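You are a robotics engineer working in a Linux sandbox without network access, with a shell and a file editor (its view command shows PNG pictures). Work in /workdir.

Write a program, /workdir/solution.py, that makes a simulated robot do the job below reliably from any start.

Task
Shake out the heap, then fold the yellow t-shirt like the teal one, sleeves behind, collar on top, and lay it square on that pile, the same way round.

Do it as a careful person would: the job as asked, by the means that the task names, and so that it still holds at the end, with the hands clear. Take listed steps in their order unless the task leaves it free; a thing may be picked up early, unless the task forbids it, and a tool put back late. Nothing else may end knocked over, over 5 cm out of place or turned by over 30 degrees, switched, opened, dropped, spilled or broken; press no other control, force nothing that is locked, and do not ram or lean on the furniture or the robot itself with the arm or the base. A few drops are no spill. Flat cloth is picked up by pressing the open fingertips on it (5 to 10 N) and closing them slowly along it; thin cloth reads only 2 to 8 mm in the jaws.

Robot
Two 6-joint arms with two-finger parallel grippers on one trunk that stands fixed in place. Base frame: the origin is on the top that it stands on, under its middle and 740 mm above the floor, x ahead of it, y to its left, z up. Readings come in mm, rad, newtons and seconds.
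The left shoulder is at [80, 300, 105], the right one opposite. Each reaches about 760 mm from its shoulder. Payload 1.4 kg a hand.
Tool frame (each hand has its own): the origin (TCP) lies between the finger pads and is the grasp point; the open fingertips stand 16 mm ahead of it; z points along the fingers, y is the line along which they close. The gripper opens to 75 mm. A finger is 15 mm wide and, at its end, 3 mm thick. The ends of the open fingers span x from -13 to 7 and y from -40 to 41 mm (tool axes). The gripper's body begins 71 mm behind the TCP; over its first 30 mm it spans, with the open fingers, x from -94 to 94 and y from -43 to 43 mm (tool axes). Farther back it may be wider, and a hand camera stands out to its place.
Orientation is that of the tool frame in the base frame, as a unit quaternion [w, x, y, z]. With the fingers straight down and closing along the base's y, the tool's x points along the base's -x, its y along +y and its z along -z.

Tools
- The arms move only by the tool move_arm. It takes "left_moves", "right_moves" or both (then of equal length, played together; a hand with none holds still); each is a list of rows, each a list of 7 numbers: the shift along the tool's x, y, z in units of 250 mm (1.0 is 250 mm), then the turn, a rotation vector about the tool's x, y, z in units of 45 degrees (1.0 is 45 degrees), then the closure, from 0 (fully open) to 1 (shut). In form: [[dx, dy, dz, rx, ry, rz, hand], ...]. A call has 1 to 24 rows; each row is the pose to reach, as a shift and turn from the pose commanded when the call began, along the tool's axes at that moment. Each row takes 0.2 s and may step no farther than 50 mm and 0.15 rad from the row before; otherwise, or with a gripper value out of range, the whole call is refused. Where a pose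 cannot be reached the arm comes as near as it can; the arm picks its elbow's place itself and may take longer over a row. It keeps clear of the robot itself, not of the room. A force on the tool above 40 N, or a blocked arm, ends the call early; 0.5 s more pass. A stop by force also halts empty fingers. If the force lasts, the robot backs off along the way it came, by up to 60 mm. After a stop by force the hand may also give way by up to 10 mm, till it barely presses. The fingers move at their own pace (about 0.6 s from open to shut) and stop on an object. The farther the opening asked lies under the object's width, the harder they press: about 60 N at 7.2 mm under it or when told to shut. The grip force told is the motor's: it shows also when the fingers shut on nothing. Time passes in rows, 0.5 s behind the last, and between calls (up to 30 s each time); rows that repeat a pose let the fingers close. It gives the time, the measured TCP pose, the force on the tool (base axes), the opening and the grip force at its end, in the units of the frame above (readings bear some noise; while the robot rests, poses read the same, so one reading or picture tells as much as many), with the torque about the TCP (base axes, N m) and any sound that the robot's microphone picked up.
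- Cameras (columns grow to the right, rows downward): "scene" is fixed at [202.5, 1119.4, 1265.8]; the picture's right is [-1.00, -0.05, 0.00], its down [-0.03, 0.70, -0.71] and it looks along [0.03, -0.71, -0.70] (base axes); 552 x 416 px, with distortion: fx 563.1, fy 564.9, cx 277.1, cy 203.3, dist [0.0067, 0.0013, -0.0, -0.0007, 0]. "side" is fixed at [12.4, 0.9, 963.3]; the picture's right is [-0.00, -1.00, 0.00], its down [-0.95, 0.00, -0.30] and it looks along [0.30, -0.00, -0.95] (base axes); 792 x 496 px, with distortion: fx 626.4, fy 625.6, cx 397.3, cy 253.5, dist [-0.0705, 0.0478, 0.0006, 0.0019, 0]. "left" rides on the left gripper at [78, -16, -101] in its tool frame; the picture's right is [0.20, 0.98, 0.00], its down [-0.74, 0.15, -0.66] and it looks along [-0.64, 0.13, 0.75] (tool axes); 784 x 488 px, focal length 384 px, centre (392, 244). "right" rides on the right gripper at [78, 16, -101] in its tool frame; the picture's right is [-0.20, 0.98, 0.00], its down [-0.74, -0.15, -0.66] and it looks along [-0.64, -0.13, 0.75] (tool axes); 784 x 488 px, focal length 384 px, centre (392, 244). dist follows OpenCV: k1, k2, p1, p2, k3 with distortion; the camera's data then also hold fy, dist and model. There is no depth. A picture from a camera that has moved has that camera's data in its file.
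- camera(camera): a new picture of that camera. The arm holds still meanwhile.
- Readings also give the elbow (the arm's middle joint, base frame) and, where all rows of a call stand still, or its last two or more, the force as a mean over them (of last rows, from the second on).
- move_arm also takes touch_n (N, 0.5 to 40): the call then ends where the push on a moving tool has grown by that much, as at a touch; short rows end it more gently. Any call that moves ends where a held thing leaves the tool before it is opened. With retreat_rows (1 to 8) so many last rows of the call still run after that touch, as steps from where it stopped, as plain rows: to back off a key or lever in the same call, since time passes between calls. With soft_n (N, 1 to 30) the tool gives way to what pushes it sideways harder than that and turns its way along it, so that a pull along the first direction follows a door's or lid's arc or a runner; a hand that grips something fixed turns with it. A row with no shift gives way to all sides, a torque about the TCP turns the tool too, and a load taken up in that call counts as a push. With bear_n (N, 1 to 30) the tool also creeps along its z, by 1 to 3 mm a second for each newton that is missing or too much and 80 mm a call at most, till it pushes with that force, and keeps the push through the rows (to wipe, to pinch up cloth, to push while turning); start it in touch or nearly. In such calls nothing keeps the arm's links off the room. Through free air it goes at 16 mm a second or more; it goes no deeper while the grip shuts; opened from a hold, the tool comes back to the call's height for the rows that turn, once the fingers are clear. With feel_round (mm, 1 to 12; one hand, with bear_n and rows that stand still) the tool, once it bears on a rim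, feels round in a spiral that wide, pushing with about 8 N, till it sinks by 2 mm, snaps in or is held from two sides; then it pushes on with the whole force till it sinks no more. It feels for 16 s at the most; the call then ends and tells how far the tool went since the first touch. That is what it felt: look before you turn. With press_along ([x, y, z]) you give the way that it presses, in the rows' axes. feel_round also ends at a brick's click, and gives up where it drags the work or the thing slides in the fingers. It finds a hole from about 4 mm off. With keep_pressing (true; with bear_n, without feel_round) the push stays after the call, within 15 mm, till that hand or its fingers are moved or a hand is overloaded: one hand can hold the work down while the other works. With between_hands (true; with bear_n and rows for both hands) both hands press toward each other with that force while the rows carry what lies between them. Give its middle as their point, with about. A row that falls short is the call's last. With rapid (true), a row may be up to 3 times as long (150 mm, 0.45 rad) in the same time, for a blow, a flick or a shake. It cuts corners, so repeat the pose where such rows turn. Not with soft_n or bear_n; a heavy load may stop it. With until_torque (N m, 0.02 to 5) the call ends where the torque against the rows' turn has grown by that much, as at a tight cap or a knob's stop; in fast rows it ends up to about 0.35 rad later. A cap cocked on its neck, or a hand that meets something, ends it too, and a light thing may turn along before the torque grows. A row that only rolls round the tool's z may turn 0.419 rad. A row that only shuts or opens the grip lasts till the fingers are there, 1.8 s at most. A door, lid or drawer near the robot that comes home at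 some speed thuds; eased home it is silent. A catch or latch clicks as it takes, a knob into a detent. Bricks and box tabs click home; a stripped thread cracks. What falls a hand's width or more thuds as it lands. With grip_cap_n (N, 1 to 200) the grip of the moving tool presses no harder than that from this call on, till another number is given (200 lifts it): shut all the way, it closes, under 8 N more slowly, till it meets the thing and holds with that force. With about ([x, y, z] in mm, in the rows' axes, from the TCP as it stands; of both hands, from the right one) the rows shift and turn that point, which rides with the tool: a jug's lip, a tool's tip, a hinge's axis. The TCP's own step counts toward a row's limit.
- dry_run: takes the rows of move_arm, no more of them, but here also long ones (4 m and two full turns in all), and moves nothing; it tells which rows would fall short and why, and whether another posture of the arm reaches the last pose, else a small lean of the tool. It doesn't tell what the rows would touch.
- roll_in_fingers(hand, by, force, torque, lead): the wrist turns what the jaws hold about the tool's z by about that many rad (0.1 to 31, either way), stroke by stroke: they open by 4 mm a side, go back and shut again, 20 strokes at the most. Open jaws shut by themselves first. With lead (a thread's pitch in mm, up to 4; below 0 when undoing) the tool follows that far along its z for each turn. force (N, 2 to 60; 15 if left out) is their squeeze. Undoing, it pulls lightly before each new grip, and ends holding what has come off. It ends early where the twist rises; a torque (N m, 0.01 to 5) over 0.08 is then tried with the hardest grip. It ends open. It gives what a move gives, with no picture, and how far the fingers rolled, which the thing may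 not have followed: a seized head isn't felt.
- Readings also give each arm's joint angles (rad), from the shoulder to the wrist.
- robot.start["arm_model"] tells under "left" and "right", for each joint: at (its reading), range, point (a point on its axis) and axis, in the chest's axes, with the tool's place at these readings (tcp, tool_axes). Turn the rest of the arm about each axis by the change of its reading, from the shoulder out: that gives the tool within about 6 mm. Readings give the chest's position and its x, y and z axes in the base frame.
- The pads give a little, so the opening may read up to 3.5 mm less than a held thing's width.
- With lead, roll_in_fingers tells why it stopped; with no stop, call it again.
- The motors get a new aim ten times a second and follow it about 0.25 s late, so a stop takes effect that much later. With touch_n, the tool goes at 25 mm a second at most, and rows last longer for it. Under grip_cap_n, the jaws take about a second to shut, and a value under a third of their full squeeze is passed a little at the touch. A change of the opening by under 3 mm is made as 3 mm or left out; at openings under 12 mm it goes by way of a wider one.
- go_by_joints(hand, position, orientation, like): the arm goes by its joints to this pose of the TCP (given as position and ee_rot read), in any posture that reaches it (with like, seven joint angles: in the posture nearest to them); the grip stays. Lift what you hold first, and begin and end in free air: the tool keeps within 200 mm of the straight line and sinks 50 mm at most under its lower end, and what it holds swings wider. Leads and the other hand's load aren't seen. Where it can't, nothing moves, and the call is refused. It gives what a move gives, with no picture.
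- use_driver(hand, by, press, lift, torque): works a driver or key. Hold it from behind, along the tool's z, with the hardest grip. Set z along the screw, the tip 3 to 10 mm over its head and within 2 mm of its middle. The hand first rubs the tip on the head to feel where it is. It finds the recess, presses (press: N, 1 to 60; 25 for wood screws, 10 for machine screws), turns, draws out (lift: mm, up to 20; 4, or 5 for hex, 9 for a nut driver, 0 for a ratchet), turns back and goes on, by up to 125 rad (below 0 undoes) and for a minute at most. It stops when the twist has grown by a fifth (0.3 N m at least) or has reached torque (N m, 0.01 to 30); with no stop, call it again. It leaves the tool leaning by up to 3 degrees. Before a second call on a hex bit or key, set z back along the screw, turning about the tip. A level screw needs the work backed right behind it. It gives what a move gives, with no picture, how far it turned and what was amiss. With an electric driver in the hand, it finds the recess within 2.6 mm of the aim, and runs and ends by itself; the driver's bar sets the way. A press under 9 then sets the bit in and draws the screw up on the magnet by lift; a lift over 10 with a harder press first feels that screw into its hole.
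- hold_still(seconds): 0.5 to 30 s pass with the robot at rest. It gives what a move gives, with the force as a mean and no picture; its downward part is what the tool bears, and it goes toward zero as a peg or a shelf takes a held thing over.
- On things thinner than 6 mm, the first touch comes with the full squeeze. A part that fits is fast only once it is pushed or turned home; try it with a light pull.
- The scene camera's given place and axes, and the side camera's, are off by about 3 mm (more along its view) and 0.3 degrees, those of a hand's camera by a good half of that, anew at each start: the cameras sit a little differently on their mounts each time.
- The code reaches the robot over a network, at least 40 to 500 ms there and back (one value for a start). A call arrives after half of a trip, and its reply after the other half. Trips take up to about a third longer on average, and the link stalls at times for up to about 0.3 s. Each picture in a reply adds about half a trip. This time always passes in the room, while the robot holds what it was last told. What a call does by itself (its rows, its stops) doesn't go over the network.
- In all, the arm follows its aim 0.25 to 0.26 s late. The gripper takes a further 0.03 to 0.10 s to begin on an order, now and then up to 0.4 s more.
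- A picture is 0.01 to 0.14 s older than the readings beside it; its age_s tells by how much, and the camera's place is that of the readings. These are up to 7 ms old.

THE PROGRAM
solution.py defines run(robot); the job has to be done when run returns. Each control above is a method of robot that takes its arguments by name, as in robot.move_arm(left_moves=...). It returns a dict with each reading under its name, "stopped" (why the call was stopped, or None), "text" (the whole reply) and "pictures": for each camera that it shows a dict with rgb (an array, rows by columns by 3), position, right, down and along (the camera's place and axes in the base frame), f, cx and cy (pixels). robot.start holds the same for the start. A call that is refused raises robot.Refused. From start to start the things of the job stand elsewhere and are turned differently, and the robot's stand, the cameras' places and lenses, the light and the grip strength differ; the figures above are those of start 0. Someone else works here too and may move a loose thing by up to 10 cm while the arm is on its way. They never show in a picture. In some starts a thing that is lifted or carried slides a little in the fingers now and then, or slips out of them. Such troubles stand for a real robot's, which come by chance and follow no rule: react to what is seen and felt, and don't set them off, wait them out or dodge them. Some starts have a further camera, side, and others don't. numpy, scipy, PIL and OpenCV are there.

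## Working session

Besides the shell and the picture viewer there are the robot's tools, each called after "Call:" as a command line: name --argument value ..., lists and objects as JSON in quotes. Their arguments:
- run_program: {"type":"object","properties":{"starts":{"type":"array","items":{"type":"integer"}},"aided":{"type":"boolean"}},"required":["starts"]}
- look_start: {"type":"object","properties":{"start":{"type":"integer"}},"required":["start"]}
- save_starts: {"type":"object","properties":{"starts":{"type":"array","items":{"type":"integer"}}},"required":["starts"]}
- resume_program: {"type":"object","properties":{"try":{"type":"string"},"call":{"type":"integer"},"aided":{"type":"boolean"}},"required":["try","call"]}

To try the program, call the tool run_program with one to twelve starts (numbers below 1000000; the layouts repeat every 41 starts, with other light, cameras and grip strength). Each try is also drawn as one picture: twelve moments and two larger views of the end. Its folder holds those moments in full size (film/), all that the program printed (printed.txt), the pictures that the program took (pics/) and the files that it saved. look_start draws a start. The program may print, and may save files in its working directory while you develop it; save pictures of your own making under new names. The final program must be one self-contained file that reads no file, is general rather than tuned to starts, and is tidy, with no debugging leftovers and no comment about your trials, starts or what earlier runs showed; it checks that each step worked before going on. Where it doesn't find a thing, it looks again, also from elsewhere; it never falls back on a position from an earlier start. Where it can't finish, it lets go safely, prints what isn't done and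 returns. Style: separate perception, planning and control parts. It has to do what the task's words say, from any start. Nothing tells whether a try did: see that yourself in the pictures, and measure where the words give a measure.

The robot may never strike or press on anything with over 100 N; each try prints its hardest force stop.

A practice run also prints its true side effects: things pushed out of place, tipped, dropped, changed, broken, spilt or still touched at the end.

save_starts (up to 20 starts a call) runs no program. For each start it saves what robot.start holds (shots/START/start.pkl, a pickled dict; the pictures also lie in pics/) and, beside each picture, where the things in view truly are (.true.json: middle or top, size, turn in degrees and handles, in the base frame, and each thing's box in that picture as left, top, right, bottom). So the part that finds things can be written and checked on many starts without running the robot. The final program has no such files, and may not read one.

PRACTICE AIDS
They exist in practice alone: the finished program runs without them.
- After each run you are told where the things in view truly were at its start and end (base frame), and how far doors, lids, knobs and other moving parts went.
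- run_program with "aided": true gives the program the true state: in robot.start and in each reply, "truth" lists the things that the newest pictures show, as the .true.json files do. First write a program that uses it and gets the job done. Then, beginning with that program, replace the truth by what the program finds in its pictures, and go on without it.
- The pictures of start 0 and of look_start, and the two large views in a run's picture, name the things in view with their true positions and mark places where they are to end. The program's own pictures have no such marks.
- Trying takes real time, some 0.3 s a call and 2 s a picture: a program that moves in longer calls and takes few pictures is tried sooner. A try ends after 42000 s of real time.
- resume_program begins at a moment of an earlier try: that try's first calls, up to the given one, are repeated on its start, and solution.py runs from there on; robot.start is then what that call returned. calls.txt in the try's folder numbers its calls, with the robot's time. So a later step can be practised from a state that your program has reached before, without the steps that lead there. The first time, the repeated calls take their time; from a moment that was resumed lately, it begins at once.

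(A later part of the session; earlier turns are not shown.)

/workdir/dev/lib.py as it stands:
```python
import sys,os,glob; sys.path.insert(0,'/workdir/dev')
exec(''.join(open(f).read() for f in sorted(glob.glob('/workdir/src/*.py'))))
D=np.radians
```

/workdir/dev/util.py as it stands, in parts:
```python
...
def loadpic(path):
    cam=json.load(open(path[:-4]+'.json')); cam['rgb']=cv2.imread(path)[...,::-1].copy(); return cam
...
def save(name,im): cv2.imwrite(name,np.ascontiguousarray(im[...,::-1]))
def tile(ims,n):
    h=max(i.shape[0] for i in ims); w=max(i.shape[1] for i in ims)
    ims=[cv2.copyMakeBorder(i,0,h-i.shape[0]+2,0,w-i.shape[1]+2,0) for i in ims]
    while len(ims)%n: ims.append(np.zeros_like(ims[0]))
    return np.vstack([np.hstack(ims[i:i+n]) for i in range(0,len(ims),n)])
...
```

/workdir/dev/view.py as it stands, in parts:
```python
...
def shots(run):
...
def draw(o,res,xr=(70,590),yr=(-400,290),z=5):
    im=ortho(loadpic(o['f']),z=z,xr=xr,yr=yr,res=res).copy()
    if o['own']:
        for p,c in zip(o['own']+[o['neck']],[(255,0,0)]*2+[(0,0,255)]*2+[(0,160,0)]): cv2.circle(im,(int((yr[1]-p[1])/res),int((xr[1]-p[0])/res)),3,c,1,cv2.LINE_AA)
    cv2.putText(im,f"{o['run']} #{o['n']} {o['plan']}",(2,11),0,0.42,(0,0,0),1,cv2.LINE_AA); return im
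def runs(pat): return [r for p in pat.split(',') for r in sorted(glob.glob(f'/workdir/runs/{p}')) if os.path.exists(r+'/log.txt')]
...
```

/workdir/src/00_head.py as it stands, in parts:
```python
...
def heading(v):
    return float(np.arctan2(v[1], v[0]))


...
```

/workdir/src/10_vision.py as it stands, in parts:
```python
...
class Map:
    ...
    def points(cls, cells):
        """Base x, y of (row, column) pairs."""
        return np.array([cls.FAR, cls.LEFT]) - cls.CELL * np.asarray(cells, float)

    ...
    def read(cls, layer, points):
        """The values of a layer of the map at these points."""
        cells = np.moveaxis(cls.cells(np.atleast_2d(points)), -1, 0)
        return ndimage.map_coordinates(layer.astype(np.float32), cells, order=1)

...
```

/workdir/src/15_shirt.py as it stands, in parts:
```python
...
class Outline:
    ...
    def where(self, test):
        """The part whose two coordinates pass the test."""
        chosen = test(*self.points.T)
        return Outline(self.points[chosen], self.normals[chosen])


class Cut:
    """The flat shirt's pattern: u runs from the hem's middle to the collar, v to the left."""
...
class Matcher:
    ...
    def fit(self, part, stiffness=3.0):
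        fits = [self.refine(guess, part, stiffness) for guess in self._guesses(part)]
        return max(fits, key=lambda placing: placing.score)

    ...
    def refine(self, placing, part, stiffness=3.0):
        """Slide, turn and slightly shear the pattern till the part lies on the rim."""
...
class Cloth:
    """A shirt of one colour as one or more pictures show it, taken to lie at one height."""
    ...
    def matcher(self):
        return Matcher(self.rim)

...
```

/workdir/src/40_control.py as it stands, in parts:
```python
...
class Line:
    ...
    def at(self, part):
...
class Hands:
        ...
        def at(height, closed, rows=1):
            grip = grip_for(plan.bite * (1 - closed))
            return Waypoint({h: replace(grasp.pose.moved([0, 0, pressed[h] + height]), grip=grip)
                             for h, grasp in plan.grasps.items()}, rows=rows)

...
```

View /workdir/tmp/a.png

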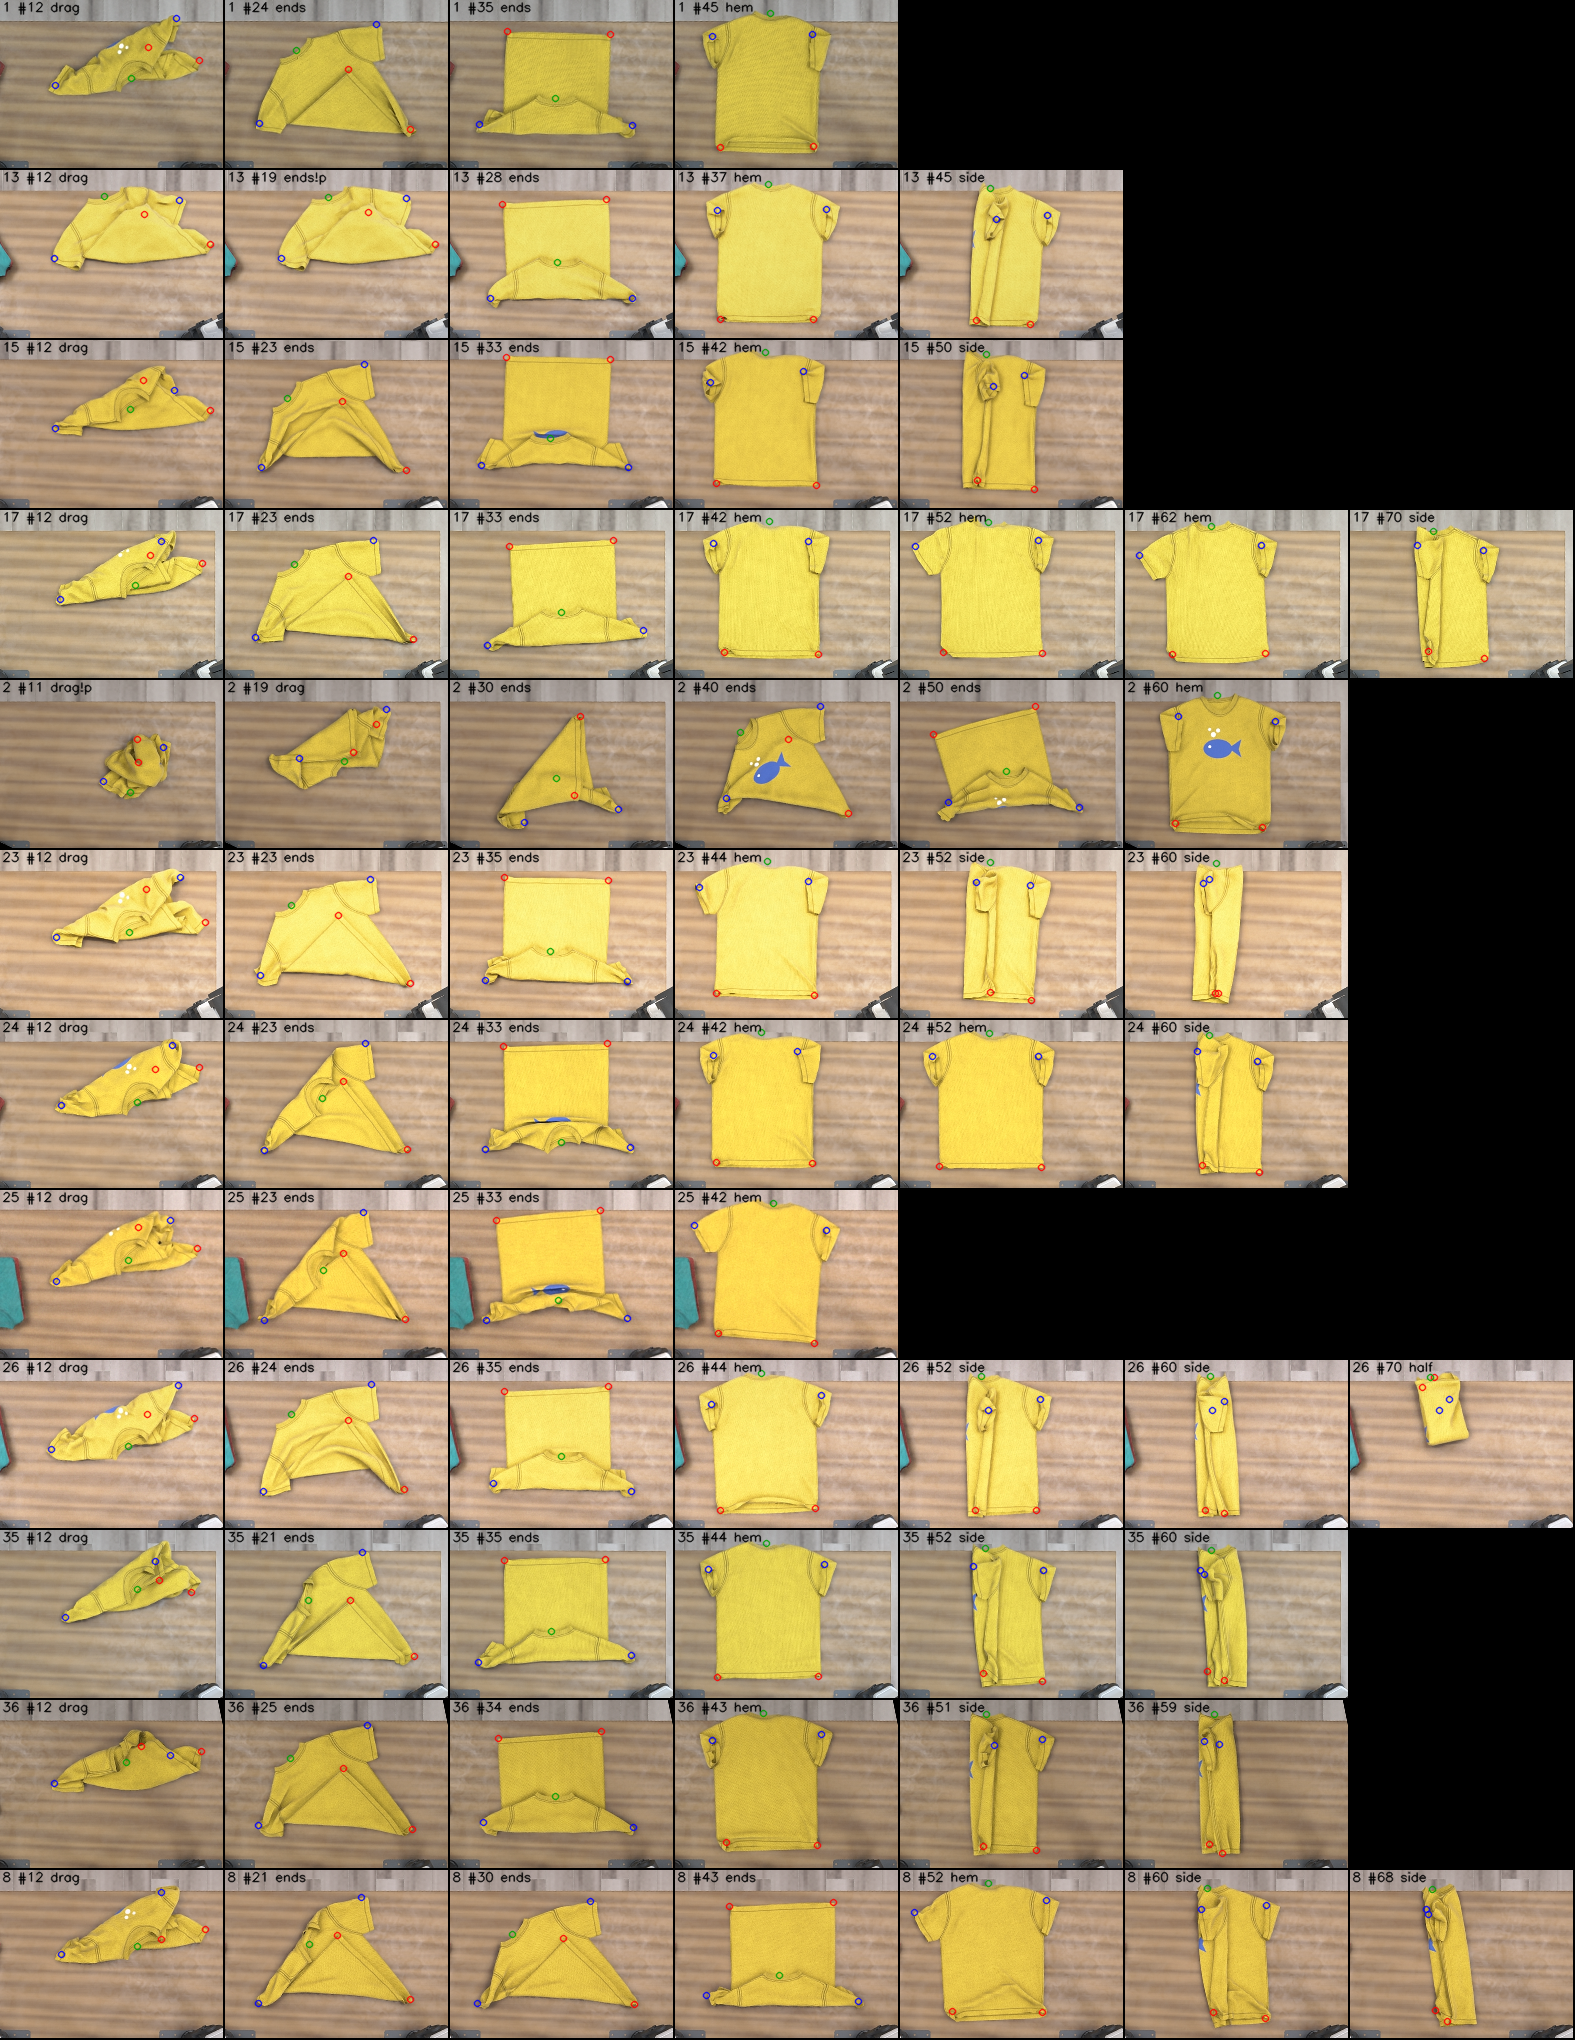

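```bash
cd /workdir && python3 dev/view.py "020_start17,020_start26,020_start23,020_start36" 5 0,5 1.6 fold; for s in 1 13 15 24 25 17 26 23 36; do echo "== $s"; grep -A4 "^PLAN side\|^PLAN half\|^PLAN lift" runs/020_start$s/log.txt | grep "^PLAN\|^pinch\|^follow\|move_arm" | sed 's/ real [0-9]* move_arm//' | cut -c1-150 | head -${N:-9}; done | head -75
```

```text
== 1
PLAN side True {'left': ([492.0, 169.0], -37, 0), 'right': ([136.0, 144.0], 43, 25)}
#48 t=117.3 n=11 | l [490, 167, 27] gap 3.0 F [-7, 2, -1] | r [141, 145, 22] gap 0.0 F [1, 0, 1] 
pinch False [3.0, 0.0]
#49 t=118.5 n=3 | l [492, 168, 34] gap 45.1 F [-3, 2, 0] | r [138, 144, 26] gap 45.1 F [0, 1, 0] 
== 13
PLAN side True {'left': ([488.0, 168.0], -36, 0), 'right': ([141.0, 139.0], 44, 25)}
#40 t=96.5 n=11 | l [485, 167, 25] gap 2.4 F [-5, 1, -1] | r [144, 142, 28] gap 3.4 F [0, 2, 0] 
pinch True [2.4, 3.4]
#41 t=100.1 n=13 | l [480, 3, 39] gap 2.4 F [-1, 0, 1] | r [144, 38, 34] gap 3.4 F [1, 2, 1] 
PLAN side True {'right': ([468.0, -166.0], 32, 0), 'left': ([120.0, -107.0], -48, 25)}
#48 t=115.3 n=11 | l [121, -110, 50] gap 40.8 F [0, 0, 0] | r [472, -168, 45] gap 38.4 F [0, 0, 1]  left hand out of reach, approached as far as the a
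pinch False [38.4, 40.8]
#49 t=117.1 n=3 | l [121, -110, 48] gap 44.9 F [0, 0, 0] | r [470, -168, 43] gap 45.6 F [-1, 0, 0] 
== 15
PLAN side True {'left': ([501.0, 184.0], -35, 10), 'right': ([157.0, 150.0], 45, 25)}
#45 t=114.8 n=11 | l [497, 182, 27] gap 2.4 F [-5, 1, -1] | r [163, 152, 26] gap 2.7 F [0, -1, 0] 
pinch True [2.4, 2.7]
#46 t=118.2 n=13 | l [496, 25, 41] gap 2.4 F [-7, 3, -1] | r [162, 49, 32] gap 2.4 F [2, 3, 1] 
PLAN side True {'right': ([494.0, -147.0], 34, 10), 'left': ([139.0, -113.0], -46, 25)}
#53 t=135.1 n=11 | l [144, -118, 34] gap 0.8 F [-1, 1, 0] | r [489, -146, 26] gap 2.7 F [-2, 0, -1] 
pinch False [2.7, 0.8]
#54 t=136.3 n=3 | l [141, -118, 35] gap 45.1 F [0, -1, 2] | r [492, -147, 27] gap 44.8 F [-2, 0, -1] 
== 24
PLAN side True {'left': ([497.0, 187.0], -34, 0), 'right': ([147.0, 153.0], 46, 25)}
#55 t=133.9 n=11 | l [494, 186, 29] gap 3.1 F [-8, 1, -1] | r [152, 155, 27] gap 3.1 F [0, -2, 0] 
pinch True [3.1, 3.1]
#56 t=137.0 n=12 | l [489, 22, 38] gap 3.1 F [-2, 1, -1] | r [156, 48, 33] gap 2.7 F [3, 1, 0] 
PLAN side True {'right': ([481.0, -148.0], 34, 0), 'left': ([131.0, -119.0], -46, 25)}
#63 t=153.4 n=11 | l [136, -121, 30] gap 0.0 F [0, 4, -1] | r [478, -148, 32] gap 2.6 F [-6, -2, -1] 
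pinch False [2.6, 0.0]
#64 t=154.6 n=3 | l [133, -122, 32] gap 45.2 F [-1, 2, 1] | r [481, -148, 32] gap 45.2 F [-2, -2, 0] 
== 25
PLAN side True {'left': ([512.0, 164.0], -39, 10), 'right': ([154.0, 150.0], 41, 25)}
#45 t=107.3 n=11 | l [508, 164, 26] gap 2.2 F [-3, 1, -1] | r [156, 147, 20] gap 0.0 F [0, -2, -1] 
pinch False [2.2, 0.0]
#46 t=108.7 n=3 | l [511, 164, 31] gap 44.6 F [-6, 2, -1] | r [156, 148, 25] gap 45.0 F [0, -1, -1] 
== 17
PLAN side True {'left': ([488.0, 185.0], -33, 0), 'right': ([146.0, 134.0], 47, 25)}
#65 t=166.0 n=11 | l [488, 184, 29] gap 2.0 F [-1, 0, 0] | r [149, 134, 25] gap 3.2 F [0, -3, 0] 
pinch True [2.0, 3.2]
#66 t=168.9 n=11 | l [491, 29, 44] gap 2.0 F [-2, 1, 0] | r [155, 44, 34] gap 3.2 F [2, 2, 1] 
PLAN side True {'right': ([473.0, -137.0], 37, 0), 'left': ([140.0, -123.0], -43, 25)}
#73 t=184.8 n=11 | l [143, -124, 26] gap 2.3 F [0, 2, 0] | r [471, -136, 26] gap 2.6 F [-5, -3, -1] 
pinch True [2.6, 2.3]
#74 t=188.2 n=13 | l [140, -16, 31] gap 2.3 F [0, -1, 1] | r [466, 17, 40] gap 2.6 F [-1, 0, 0] 
PLAN half True {'left': ([111.0, 48.0], -96, 30), 'right': ([141.0, -74.0], 104, 30)}
== 26
PLAN side True {'left': ([481.0, 190.0], -33, 0), 'right': ([128.0, 140.0], 47, 25)}
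#47 t=123.3 n=11 | l [478, 191, 27] gap 2.5 F [-4, 1, -1] | r [132, 140, 21] gap 2.7 F [0, -2, 0] 
pinch True [2.5, 2.7]
#48 t=126.6 n=12 | l [478, 29, 37] gap 2.5 F [1, -2, 0] | r [139, 43, 30] gap 2.5 F [2, 1, 0] 
PLAN side True {'right': ([484.0, -133.0], 38, 10), 'left': ([136.0, -122.0], -42, 25)}
#55 t=144.1 n=11 | l [138, -122, 20] gap 1.7 F [0, 1, -1] | r [483, -133, 26] gap 2.1 F [-3, -2, -1] 
pinch True [2.1, 1.7]
#56 t=147.8 n=14 | l [132, -12, 30] gap 1.5 F [0, -1, 1] | r [472, 31, 38] gap 2.1 F [3, 1, 2] 
PLAN half True {'left': ([121.0, 62.0], -97, 30), 'right': ([128.0, -62.0], 103, 30)}
== 23
PLAN side True {'left': ([502.0, 171.0], -37, 10), 'right': ([150.0, 149.0], 43, 25)}
#47 t=115.3 n=11 | l [500, 171, 27] gap 2.6 F [1, 0, 1] | r [153, 150, 28] gap 2.9 F [0, -4, 0] 
pinch True [2.6, 2.9]
#48 t=118.4 n=12 | l [495, 16, 30] gap 2.6 F [4, -3, 2] | r [151, 50, 32] gap 2.8 F [1, 0, 1] 
PLAN side True {'right': ([481.0, -166.0], 30, 0), 'left': ([134.0, -107.0], -50, 25)}
#55 t=134.8 n=11 | l [139, -113, 28] gap 1.6 F [1, -1, 1] | r [477, -163, 28] gap 2.8 F [-5, -2, -1] 
pinch True [2.8, 1.6]
#56 t=138.1 n=13 | l [147, 1, 32] gap 1.6 F [0, -2, 3] | r [492, 3, 32] gap 2.8 F [3, 2, 2] 
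PLAN half True {'left': ([108.0, 94.0], -105, 30), 'right': ([158.0, -35.0], 95, 30)}
== 36
PLAN side True {'left': ([489.0, 188.0], -34, 0), 'right': ([141.0, 132.0], 46, 25)}
#46 t=103.6 n=11 | l [487, 186, 28] gap 2.2 F [-6, 2, -2] | r [143, 131, 25] gap 2.9 F [0, -2, -1] 
pinch True [2.2, 2.9]
#47 t=106.8 n=12 | l [488, 23, 40] gap 2.2 F [-8, 5, -1] | r [146, 42, 30] gap 2.9 F [1, 1, 1] 
PLAN side True {'right': ([482.0, -146.0], 35, 0), 'left': ([135.0, -118.0], -45, 25)}
#54 t=122.8 n=11 | l [137, -115, 20] gap 1.6 F [0, 0, 0] | r [481, -145, 28] gap 2.2 F [-7, -2, -1] 
pinch True [2.2, 1.6]
```

View /workdir/tmp/a.png

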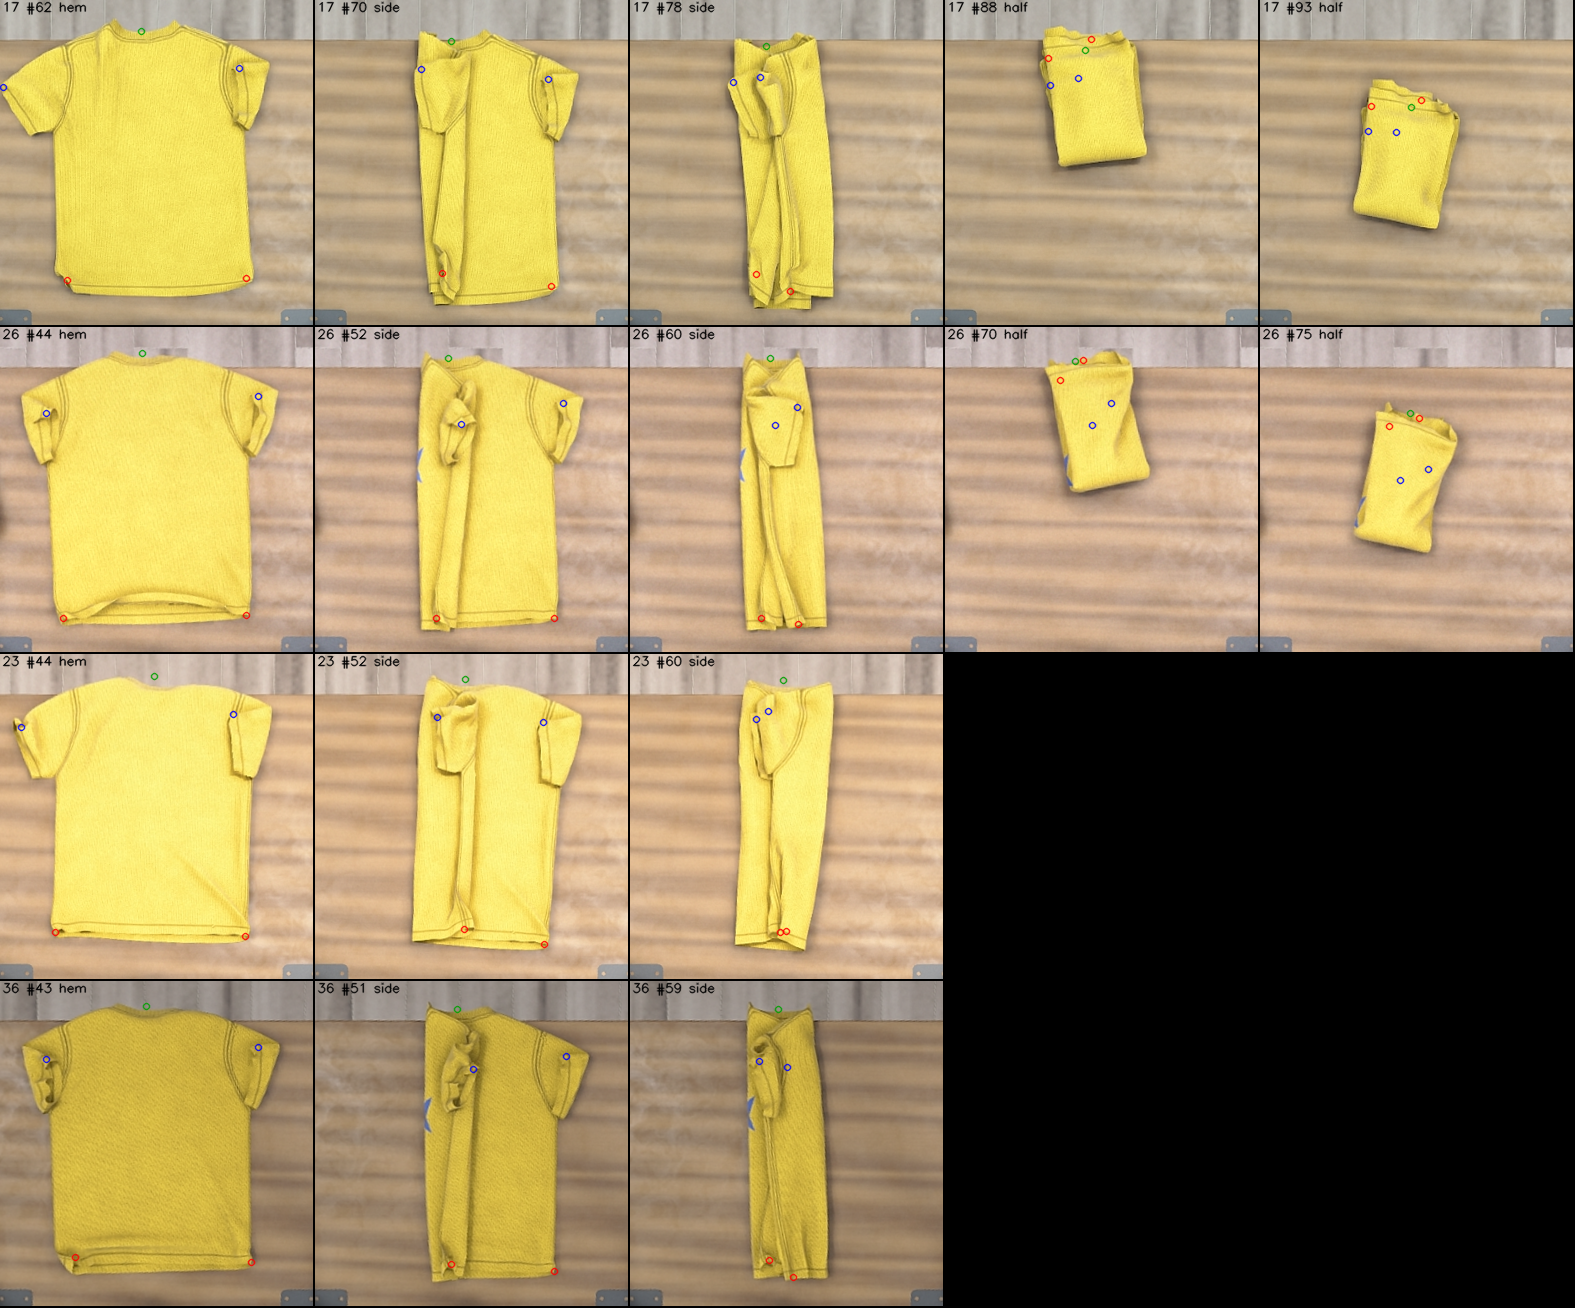

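```bash
cd /workdir && for s in 17 26; do grep -A40 "^PLAN half" runs/020_start$s/log.txt | grep -v "go_by\|^LOOK\|move_arm" | cut -c1-170;  grep -A12 "^PLAN lift" runs/020_start$s/log.txt | grep "move_arm" | cut -c1-120; done; grep -h "^fit BODY" runs/020_start17/log.txt | tail -3;  grep -h "^fit BODY" runs/020_start24/log.txt | tail -2; for s in 2 13; do grep -A4 "^PLAN" runs/020_start$s/log.txt | grep -B3 "pinch False" | grep -v cam| cut -c1-150 | head -3; done
cat > tmp/t3.py <<'EOF'
import sys; sys.path.insert(0,'/workdir/dev')
exec(open('/workdir/dev/lib.py').read())
from view import *
for run in runs(sys.argv[1]):
    S=[o for o in shots(run) if o['kind']=='LOOK']; k=[i for i,o in enumerate(S) if o['plan']=='side']
    if not k: continue
    c=Cloth([loadpic(S[k[0]-1]['f'])],is_yellow,4.); p=c.matcher.fit(Cut.BODY); out=f"{S[0]['run']:>3} o={np.round(p.origin)} {np.degrees(heading(p.up)):.0f}"
    for side,i in zip((1,-1),k):
        c=Cloth([loadpic(S[i]['f'])],is_yellow,4. if side>0 else 8.); q=c.matcher.refine(p,Cut.BODY.where(lambda u,v: v<50)) if side>0 else p
        U=(c.points-q.origin)@q.up; V=(c.points-q.origin)@q.across
        if side>0: out+=f" | shift {np.round(q.at((0,0))-p.at((0,0)))} {np.round(q.at((400,0))-p.at((400,0)))} f={[int(V[abs(U-u)<8].max()) for u in (30,130,230,310,390)]}"
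        else: out+=f" | W={[int(np.ptp(V[abs(U-u)<8])) for u in (30,130,230,310,390)]} L={np.ptp(U):.0f} x0={c.points[:,0].min():.0f}"
        p=q
    print(out)
EOF
python3 tmp/t3.py "020*"; python3 - <<'EOF'
import sys; sys.path.insert(0,'/workdir/dev')
from view import *
ims=[]
for run in runs('020_start17,020_start26'):
    for o in shots(run)[-3:]: ims.append(draw(o,2.,xr=(40,560),yr=(-100,700),z=36))
save('/workdir/tmp/a.png',tile(ims,3))
EOF
```

```text
PLAN half True {'left': ([111.0, 48.0], -96, 30), 'right': ([141.0, -74.0], 104, 30)}
#81 t=None cam side open=0.4 top=51.0 own=[[124, -6, 8], [151, 48, 20], [458, 84, 19], [466, 42, 26]] neck=[516, 31, 2]
pinch True [5.2, 3.5]
follow True [5.2, 3.5]
#88 t=None cam side open=0.21 top=51.0 own=[[527, 15, 2], [496, 85, 12], [453, 81, 11], [464, 36, 17]] neck=[510, 25, 2]
box mid [439.0, 13.0] up 6 L 219 W 147 over 6
#93 t=None cam side open=0.21 top=48.0 own=[[429, -8, 2], [419, 71, 11], [380, 77, 8], [378, 31, 18]] neck=[418, 7, 2]
box mid [343.0, 18.0] up -11 L 216 W 147 over 7
#96 t=None cam side open=0.21 top=48.0 own=[[429, -8, 2], [419, 71, 11], [380, 77, 8], [378, 31, 18]] neck=[418, 7, 2]
fit FOLDED 0.6 [516.0, 450.0] 162
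pile mid [213.0, 549.0] up 162 L 229 W 189 over 0
PLAN lift True {'left': ([427.0, 1.0], 71, 0)}
#99 t=None cam side open=0.21 top=48.0 own=[[429, -8, 2], [419, 71, 11], [380, 77, 8], [378, 31, 18]] neck=[418, 7, 2]
pinch True [2.6]
follow True [2.6]
follow True [2.6]
#107 t=None cam side open=0.34 top=99.0 own=[[179, 514, 43], [239, 581, 43], [429, 458, 11], [397, 425, 17]] neck=[407, 381, 3]
box mid [275.0, 505.0] up 158 L 299 W 223 over 40
#100 t=246.5 real 25 move_arm n=11 | l [423, 1, 31] gap 2.6 F [-3, 3, 0] 
#101 t=249.7 real 23 move_arm n=13 | l [288, 30, 275] gap 2.6 F [0, 1, -2] 
#102 t=255.2 real 39 move_arm n=24 | l [291, 524, 228] gap 2.6 F [-1, 0, -1] 
#103 t=258.2 real 20 move_arm n=12 | l [152, 569, 84] gap 2.6 F [1, 1, 0] 
#104 t=260.2 real 13 move_arm n=7 | l [125, 576, 151] gap 31.9 F [-1, -2, -2] 
#105 t=264.7 real 4 move_arm n=19 | l [358, 17, 192] gap 31.9 F [-2, 2, -2] | r [192, -542, 228] gap 0.0 F [1, 0, 0] 
#106 t=266.1 real 1 move_arm n=4 | l [217, -106, 200] gap 31.9 F [0, 0, 1] | r [192, -542, 228] gap 0.0 F [2, 0, 0] 
PLAN half True {'left': ([121.0, 62.0], -97, 30), 'right': ([128.0, -62.0], 103, 30)}
#63 t=None cam side open=0.36 top=40.0 own=[[114, -19, 29], [124, 39, 25], [433, 18, 18], [461, -18, 29]] neck=[540, 26, 1]
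pinch True [1.9, 2.9]
follow True [1.9, 2.9]
#70 t=None cam side open=0.19 top=54.0 own=[[536, 29, 4], [504, 66, 16], [433, 14, 16], [468, -17, 21]] neck=[535, 42, 2]
box mid [439.0, 7.0] up 11 L 206 W 125 over 7
#75 t=None cam side open=0.18 top=52.0 own=[[444, -5, 8], [431, 43, 16], [345, 25, 15], [362, -19, 23]] neck=[451, 9, 2]
box mid [346.0, 18.0] up -12 L 211 W 120 over 7
#78 t=None cam side open=0.18 top=52.0 own=[[444, -5, 8], [431, 43, 16], [345, 25, 15], [362, -19, 23]] neck=[451, 9, 2]
fit FOLDED 0.73 [639.1, 440.9] -166
pile mid [331.0, 364.0] up -166 L 229 W 189 over 0
PLAN lift True {'left': ([428.0, 1.0], 71, 0)}
#81 t=None cam side open=0.18 top=52.0 own=[[444, -5, 8], [431, 43, 16], [345, 25, 15], [362, -19, 23]] neck=[451, 9, 2]
pinch True [2.9]
follow True [2.5]
follow True [2.5]
#89 t=None cam side open=0.25 top=114.0 own=[[348, 421, 92], [342, 449, 43], [433, 275, 41], [404, 237, 33]] neck=[462, 187, 2]
box mid [370.0, 304.0] up -170 L 195 W 274 over 14
#82 t=211.9 real 29 move_arm n=11 | l [424, -3, 29] gap 2.9 F [-4, 2, 0] 
#83 t=215.2 real 31 move_arm n=13 | l [293, 32, 269] gap 2.5 F [0, 0, -2] 
#84 t=220.9 real 58 move_arm n=24 | l [364, 370, 185] gap 2.5 F [3, 1, 2] 
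#85 t=223.2 real 26 move_arm n=8 | l [272, 347, 81] gap 2.5 F [1, -1, 1] 
#86 t=225.4 real 15 move_arm n=7 | l [241, 339, 151] gap 31.3 F [-1, -1, -2] 
#87 t=229.3 real 2 move_arm n=15 | l [318, 59, 185] gap 31.3 F [-2, 3, -1] | r [193, -540, 227] gap 0.0 F [0, 0, -1] 
#88 t=231.4 real 1 move_arm n=7 | l [213, -106, 200] gap 31.3 F [0, 3, -4] | r [192, -540, 227] gap 0.0 F [0, 1, -1] 
fit BODY 0.85 [132.7, -0.1] 0
fit BODY 0.82 [136.3, 6.8] 1
fit BODY 0.91 [119.1, 2.7] 2
fit BODY 0.83 [134.8, 20.2] 0
fit BODY 0.89 [131.9, 8.3] 1
PLAN drag True {'right': ([275.0, -38.0], 1, 0)}
#7 t=12.5 real 20 move_arm n=11 | r [272, -42, 22] gap 0.0 F [0, -1, -1] 
pinch False [0.0]
PLAN ends True {'left': ([317.0, 115.0], 28, 0), 'right': ([487.0, -270.0], 17, 0)}
#15 t=33.5 real 22 move_arm n=11 | l [313, 116, 24] gap 2.7 F [0, 0, -1] | r [488, -268, 29] gap 2.0 F [-6, 0, -1] 
pinch False [2.7, 2.0]
 13 o=[120.   1.] -1 | shift [-10.  25.] [-10.  12.] f=[50, 53, 53, 53, 44]
 15 o=[139.  12.] 0 | shift [-10.  22.] [-9. 12.] f=[64, 66, 68, 69, 66]
 17 o=[119.   3.] 2 | shift [-15.  17.] [-19.  14.] f=[48, 54, 56, 57, 56] | W=[133, 137, 139, 144, 135] L=440 x0=96
 23 o=[134.  12.] -2 | shift [-8. 29.] [-10.   6.] f=[57, 61, 65, 72, 68] | W=[115, 126, 135, 143, 143] L=428 x0=116
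 24 o=[132.   8.] 1 | shift [-14.  21.] [-14.  11.] f=[33, 42, 45, 46, 41]
 26 o=[119.   5.] 2 | shift [-9. 16.] [-7. 24.] f=[57, 54, 53, 46, 38] | W=[126, 126, 124, 113, 98] L=438 x0=106
 35 o=[131.   1.] 1 | shift [-24.   2.] [-19.  20.] f=[38, 46, 47, 46, 42] | W=[120, 126, 127, 129, 121] L=440 x0=105
 36 o=[126.   5.] 1 | shift [-11.  22.] [-7. 11.] f=[38, 45, 47, 47, 47] | W=[120, 123, 120, 115, 106] L=433 x0=114
  8 o=[128.  -4.] 3 | shift [-19.   7.] [-16.  14.] f=[19, 36, 42, 39, 34] | W=[118, 117, 117, 117, 109] L=436 x0=106
```

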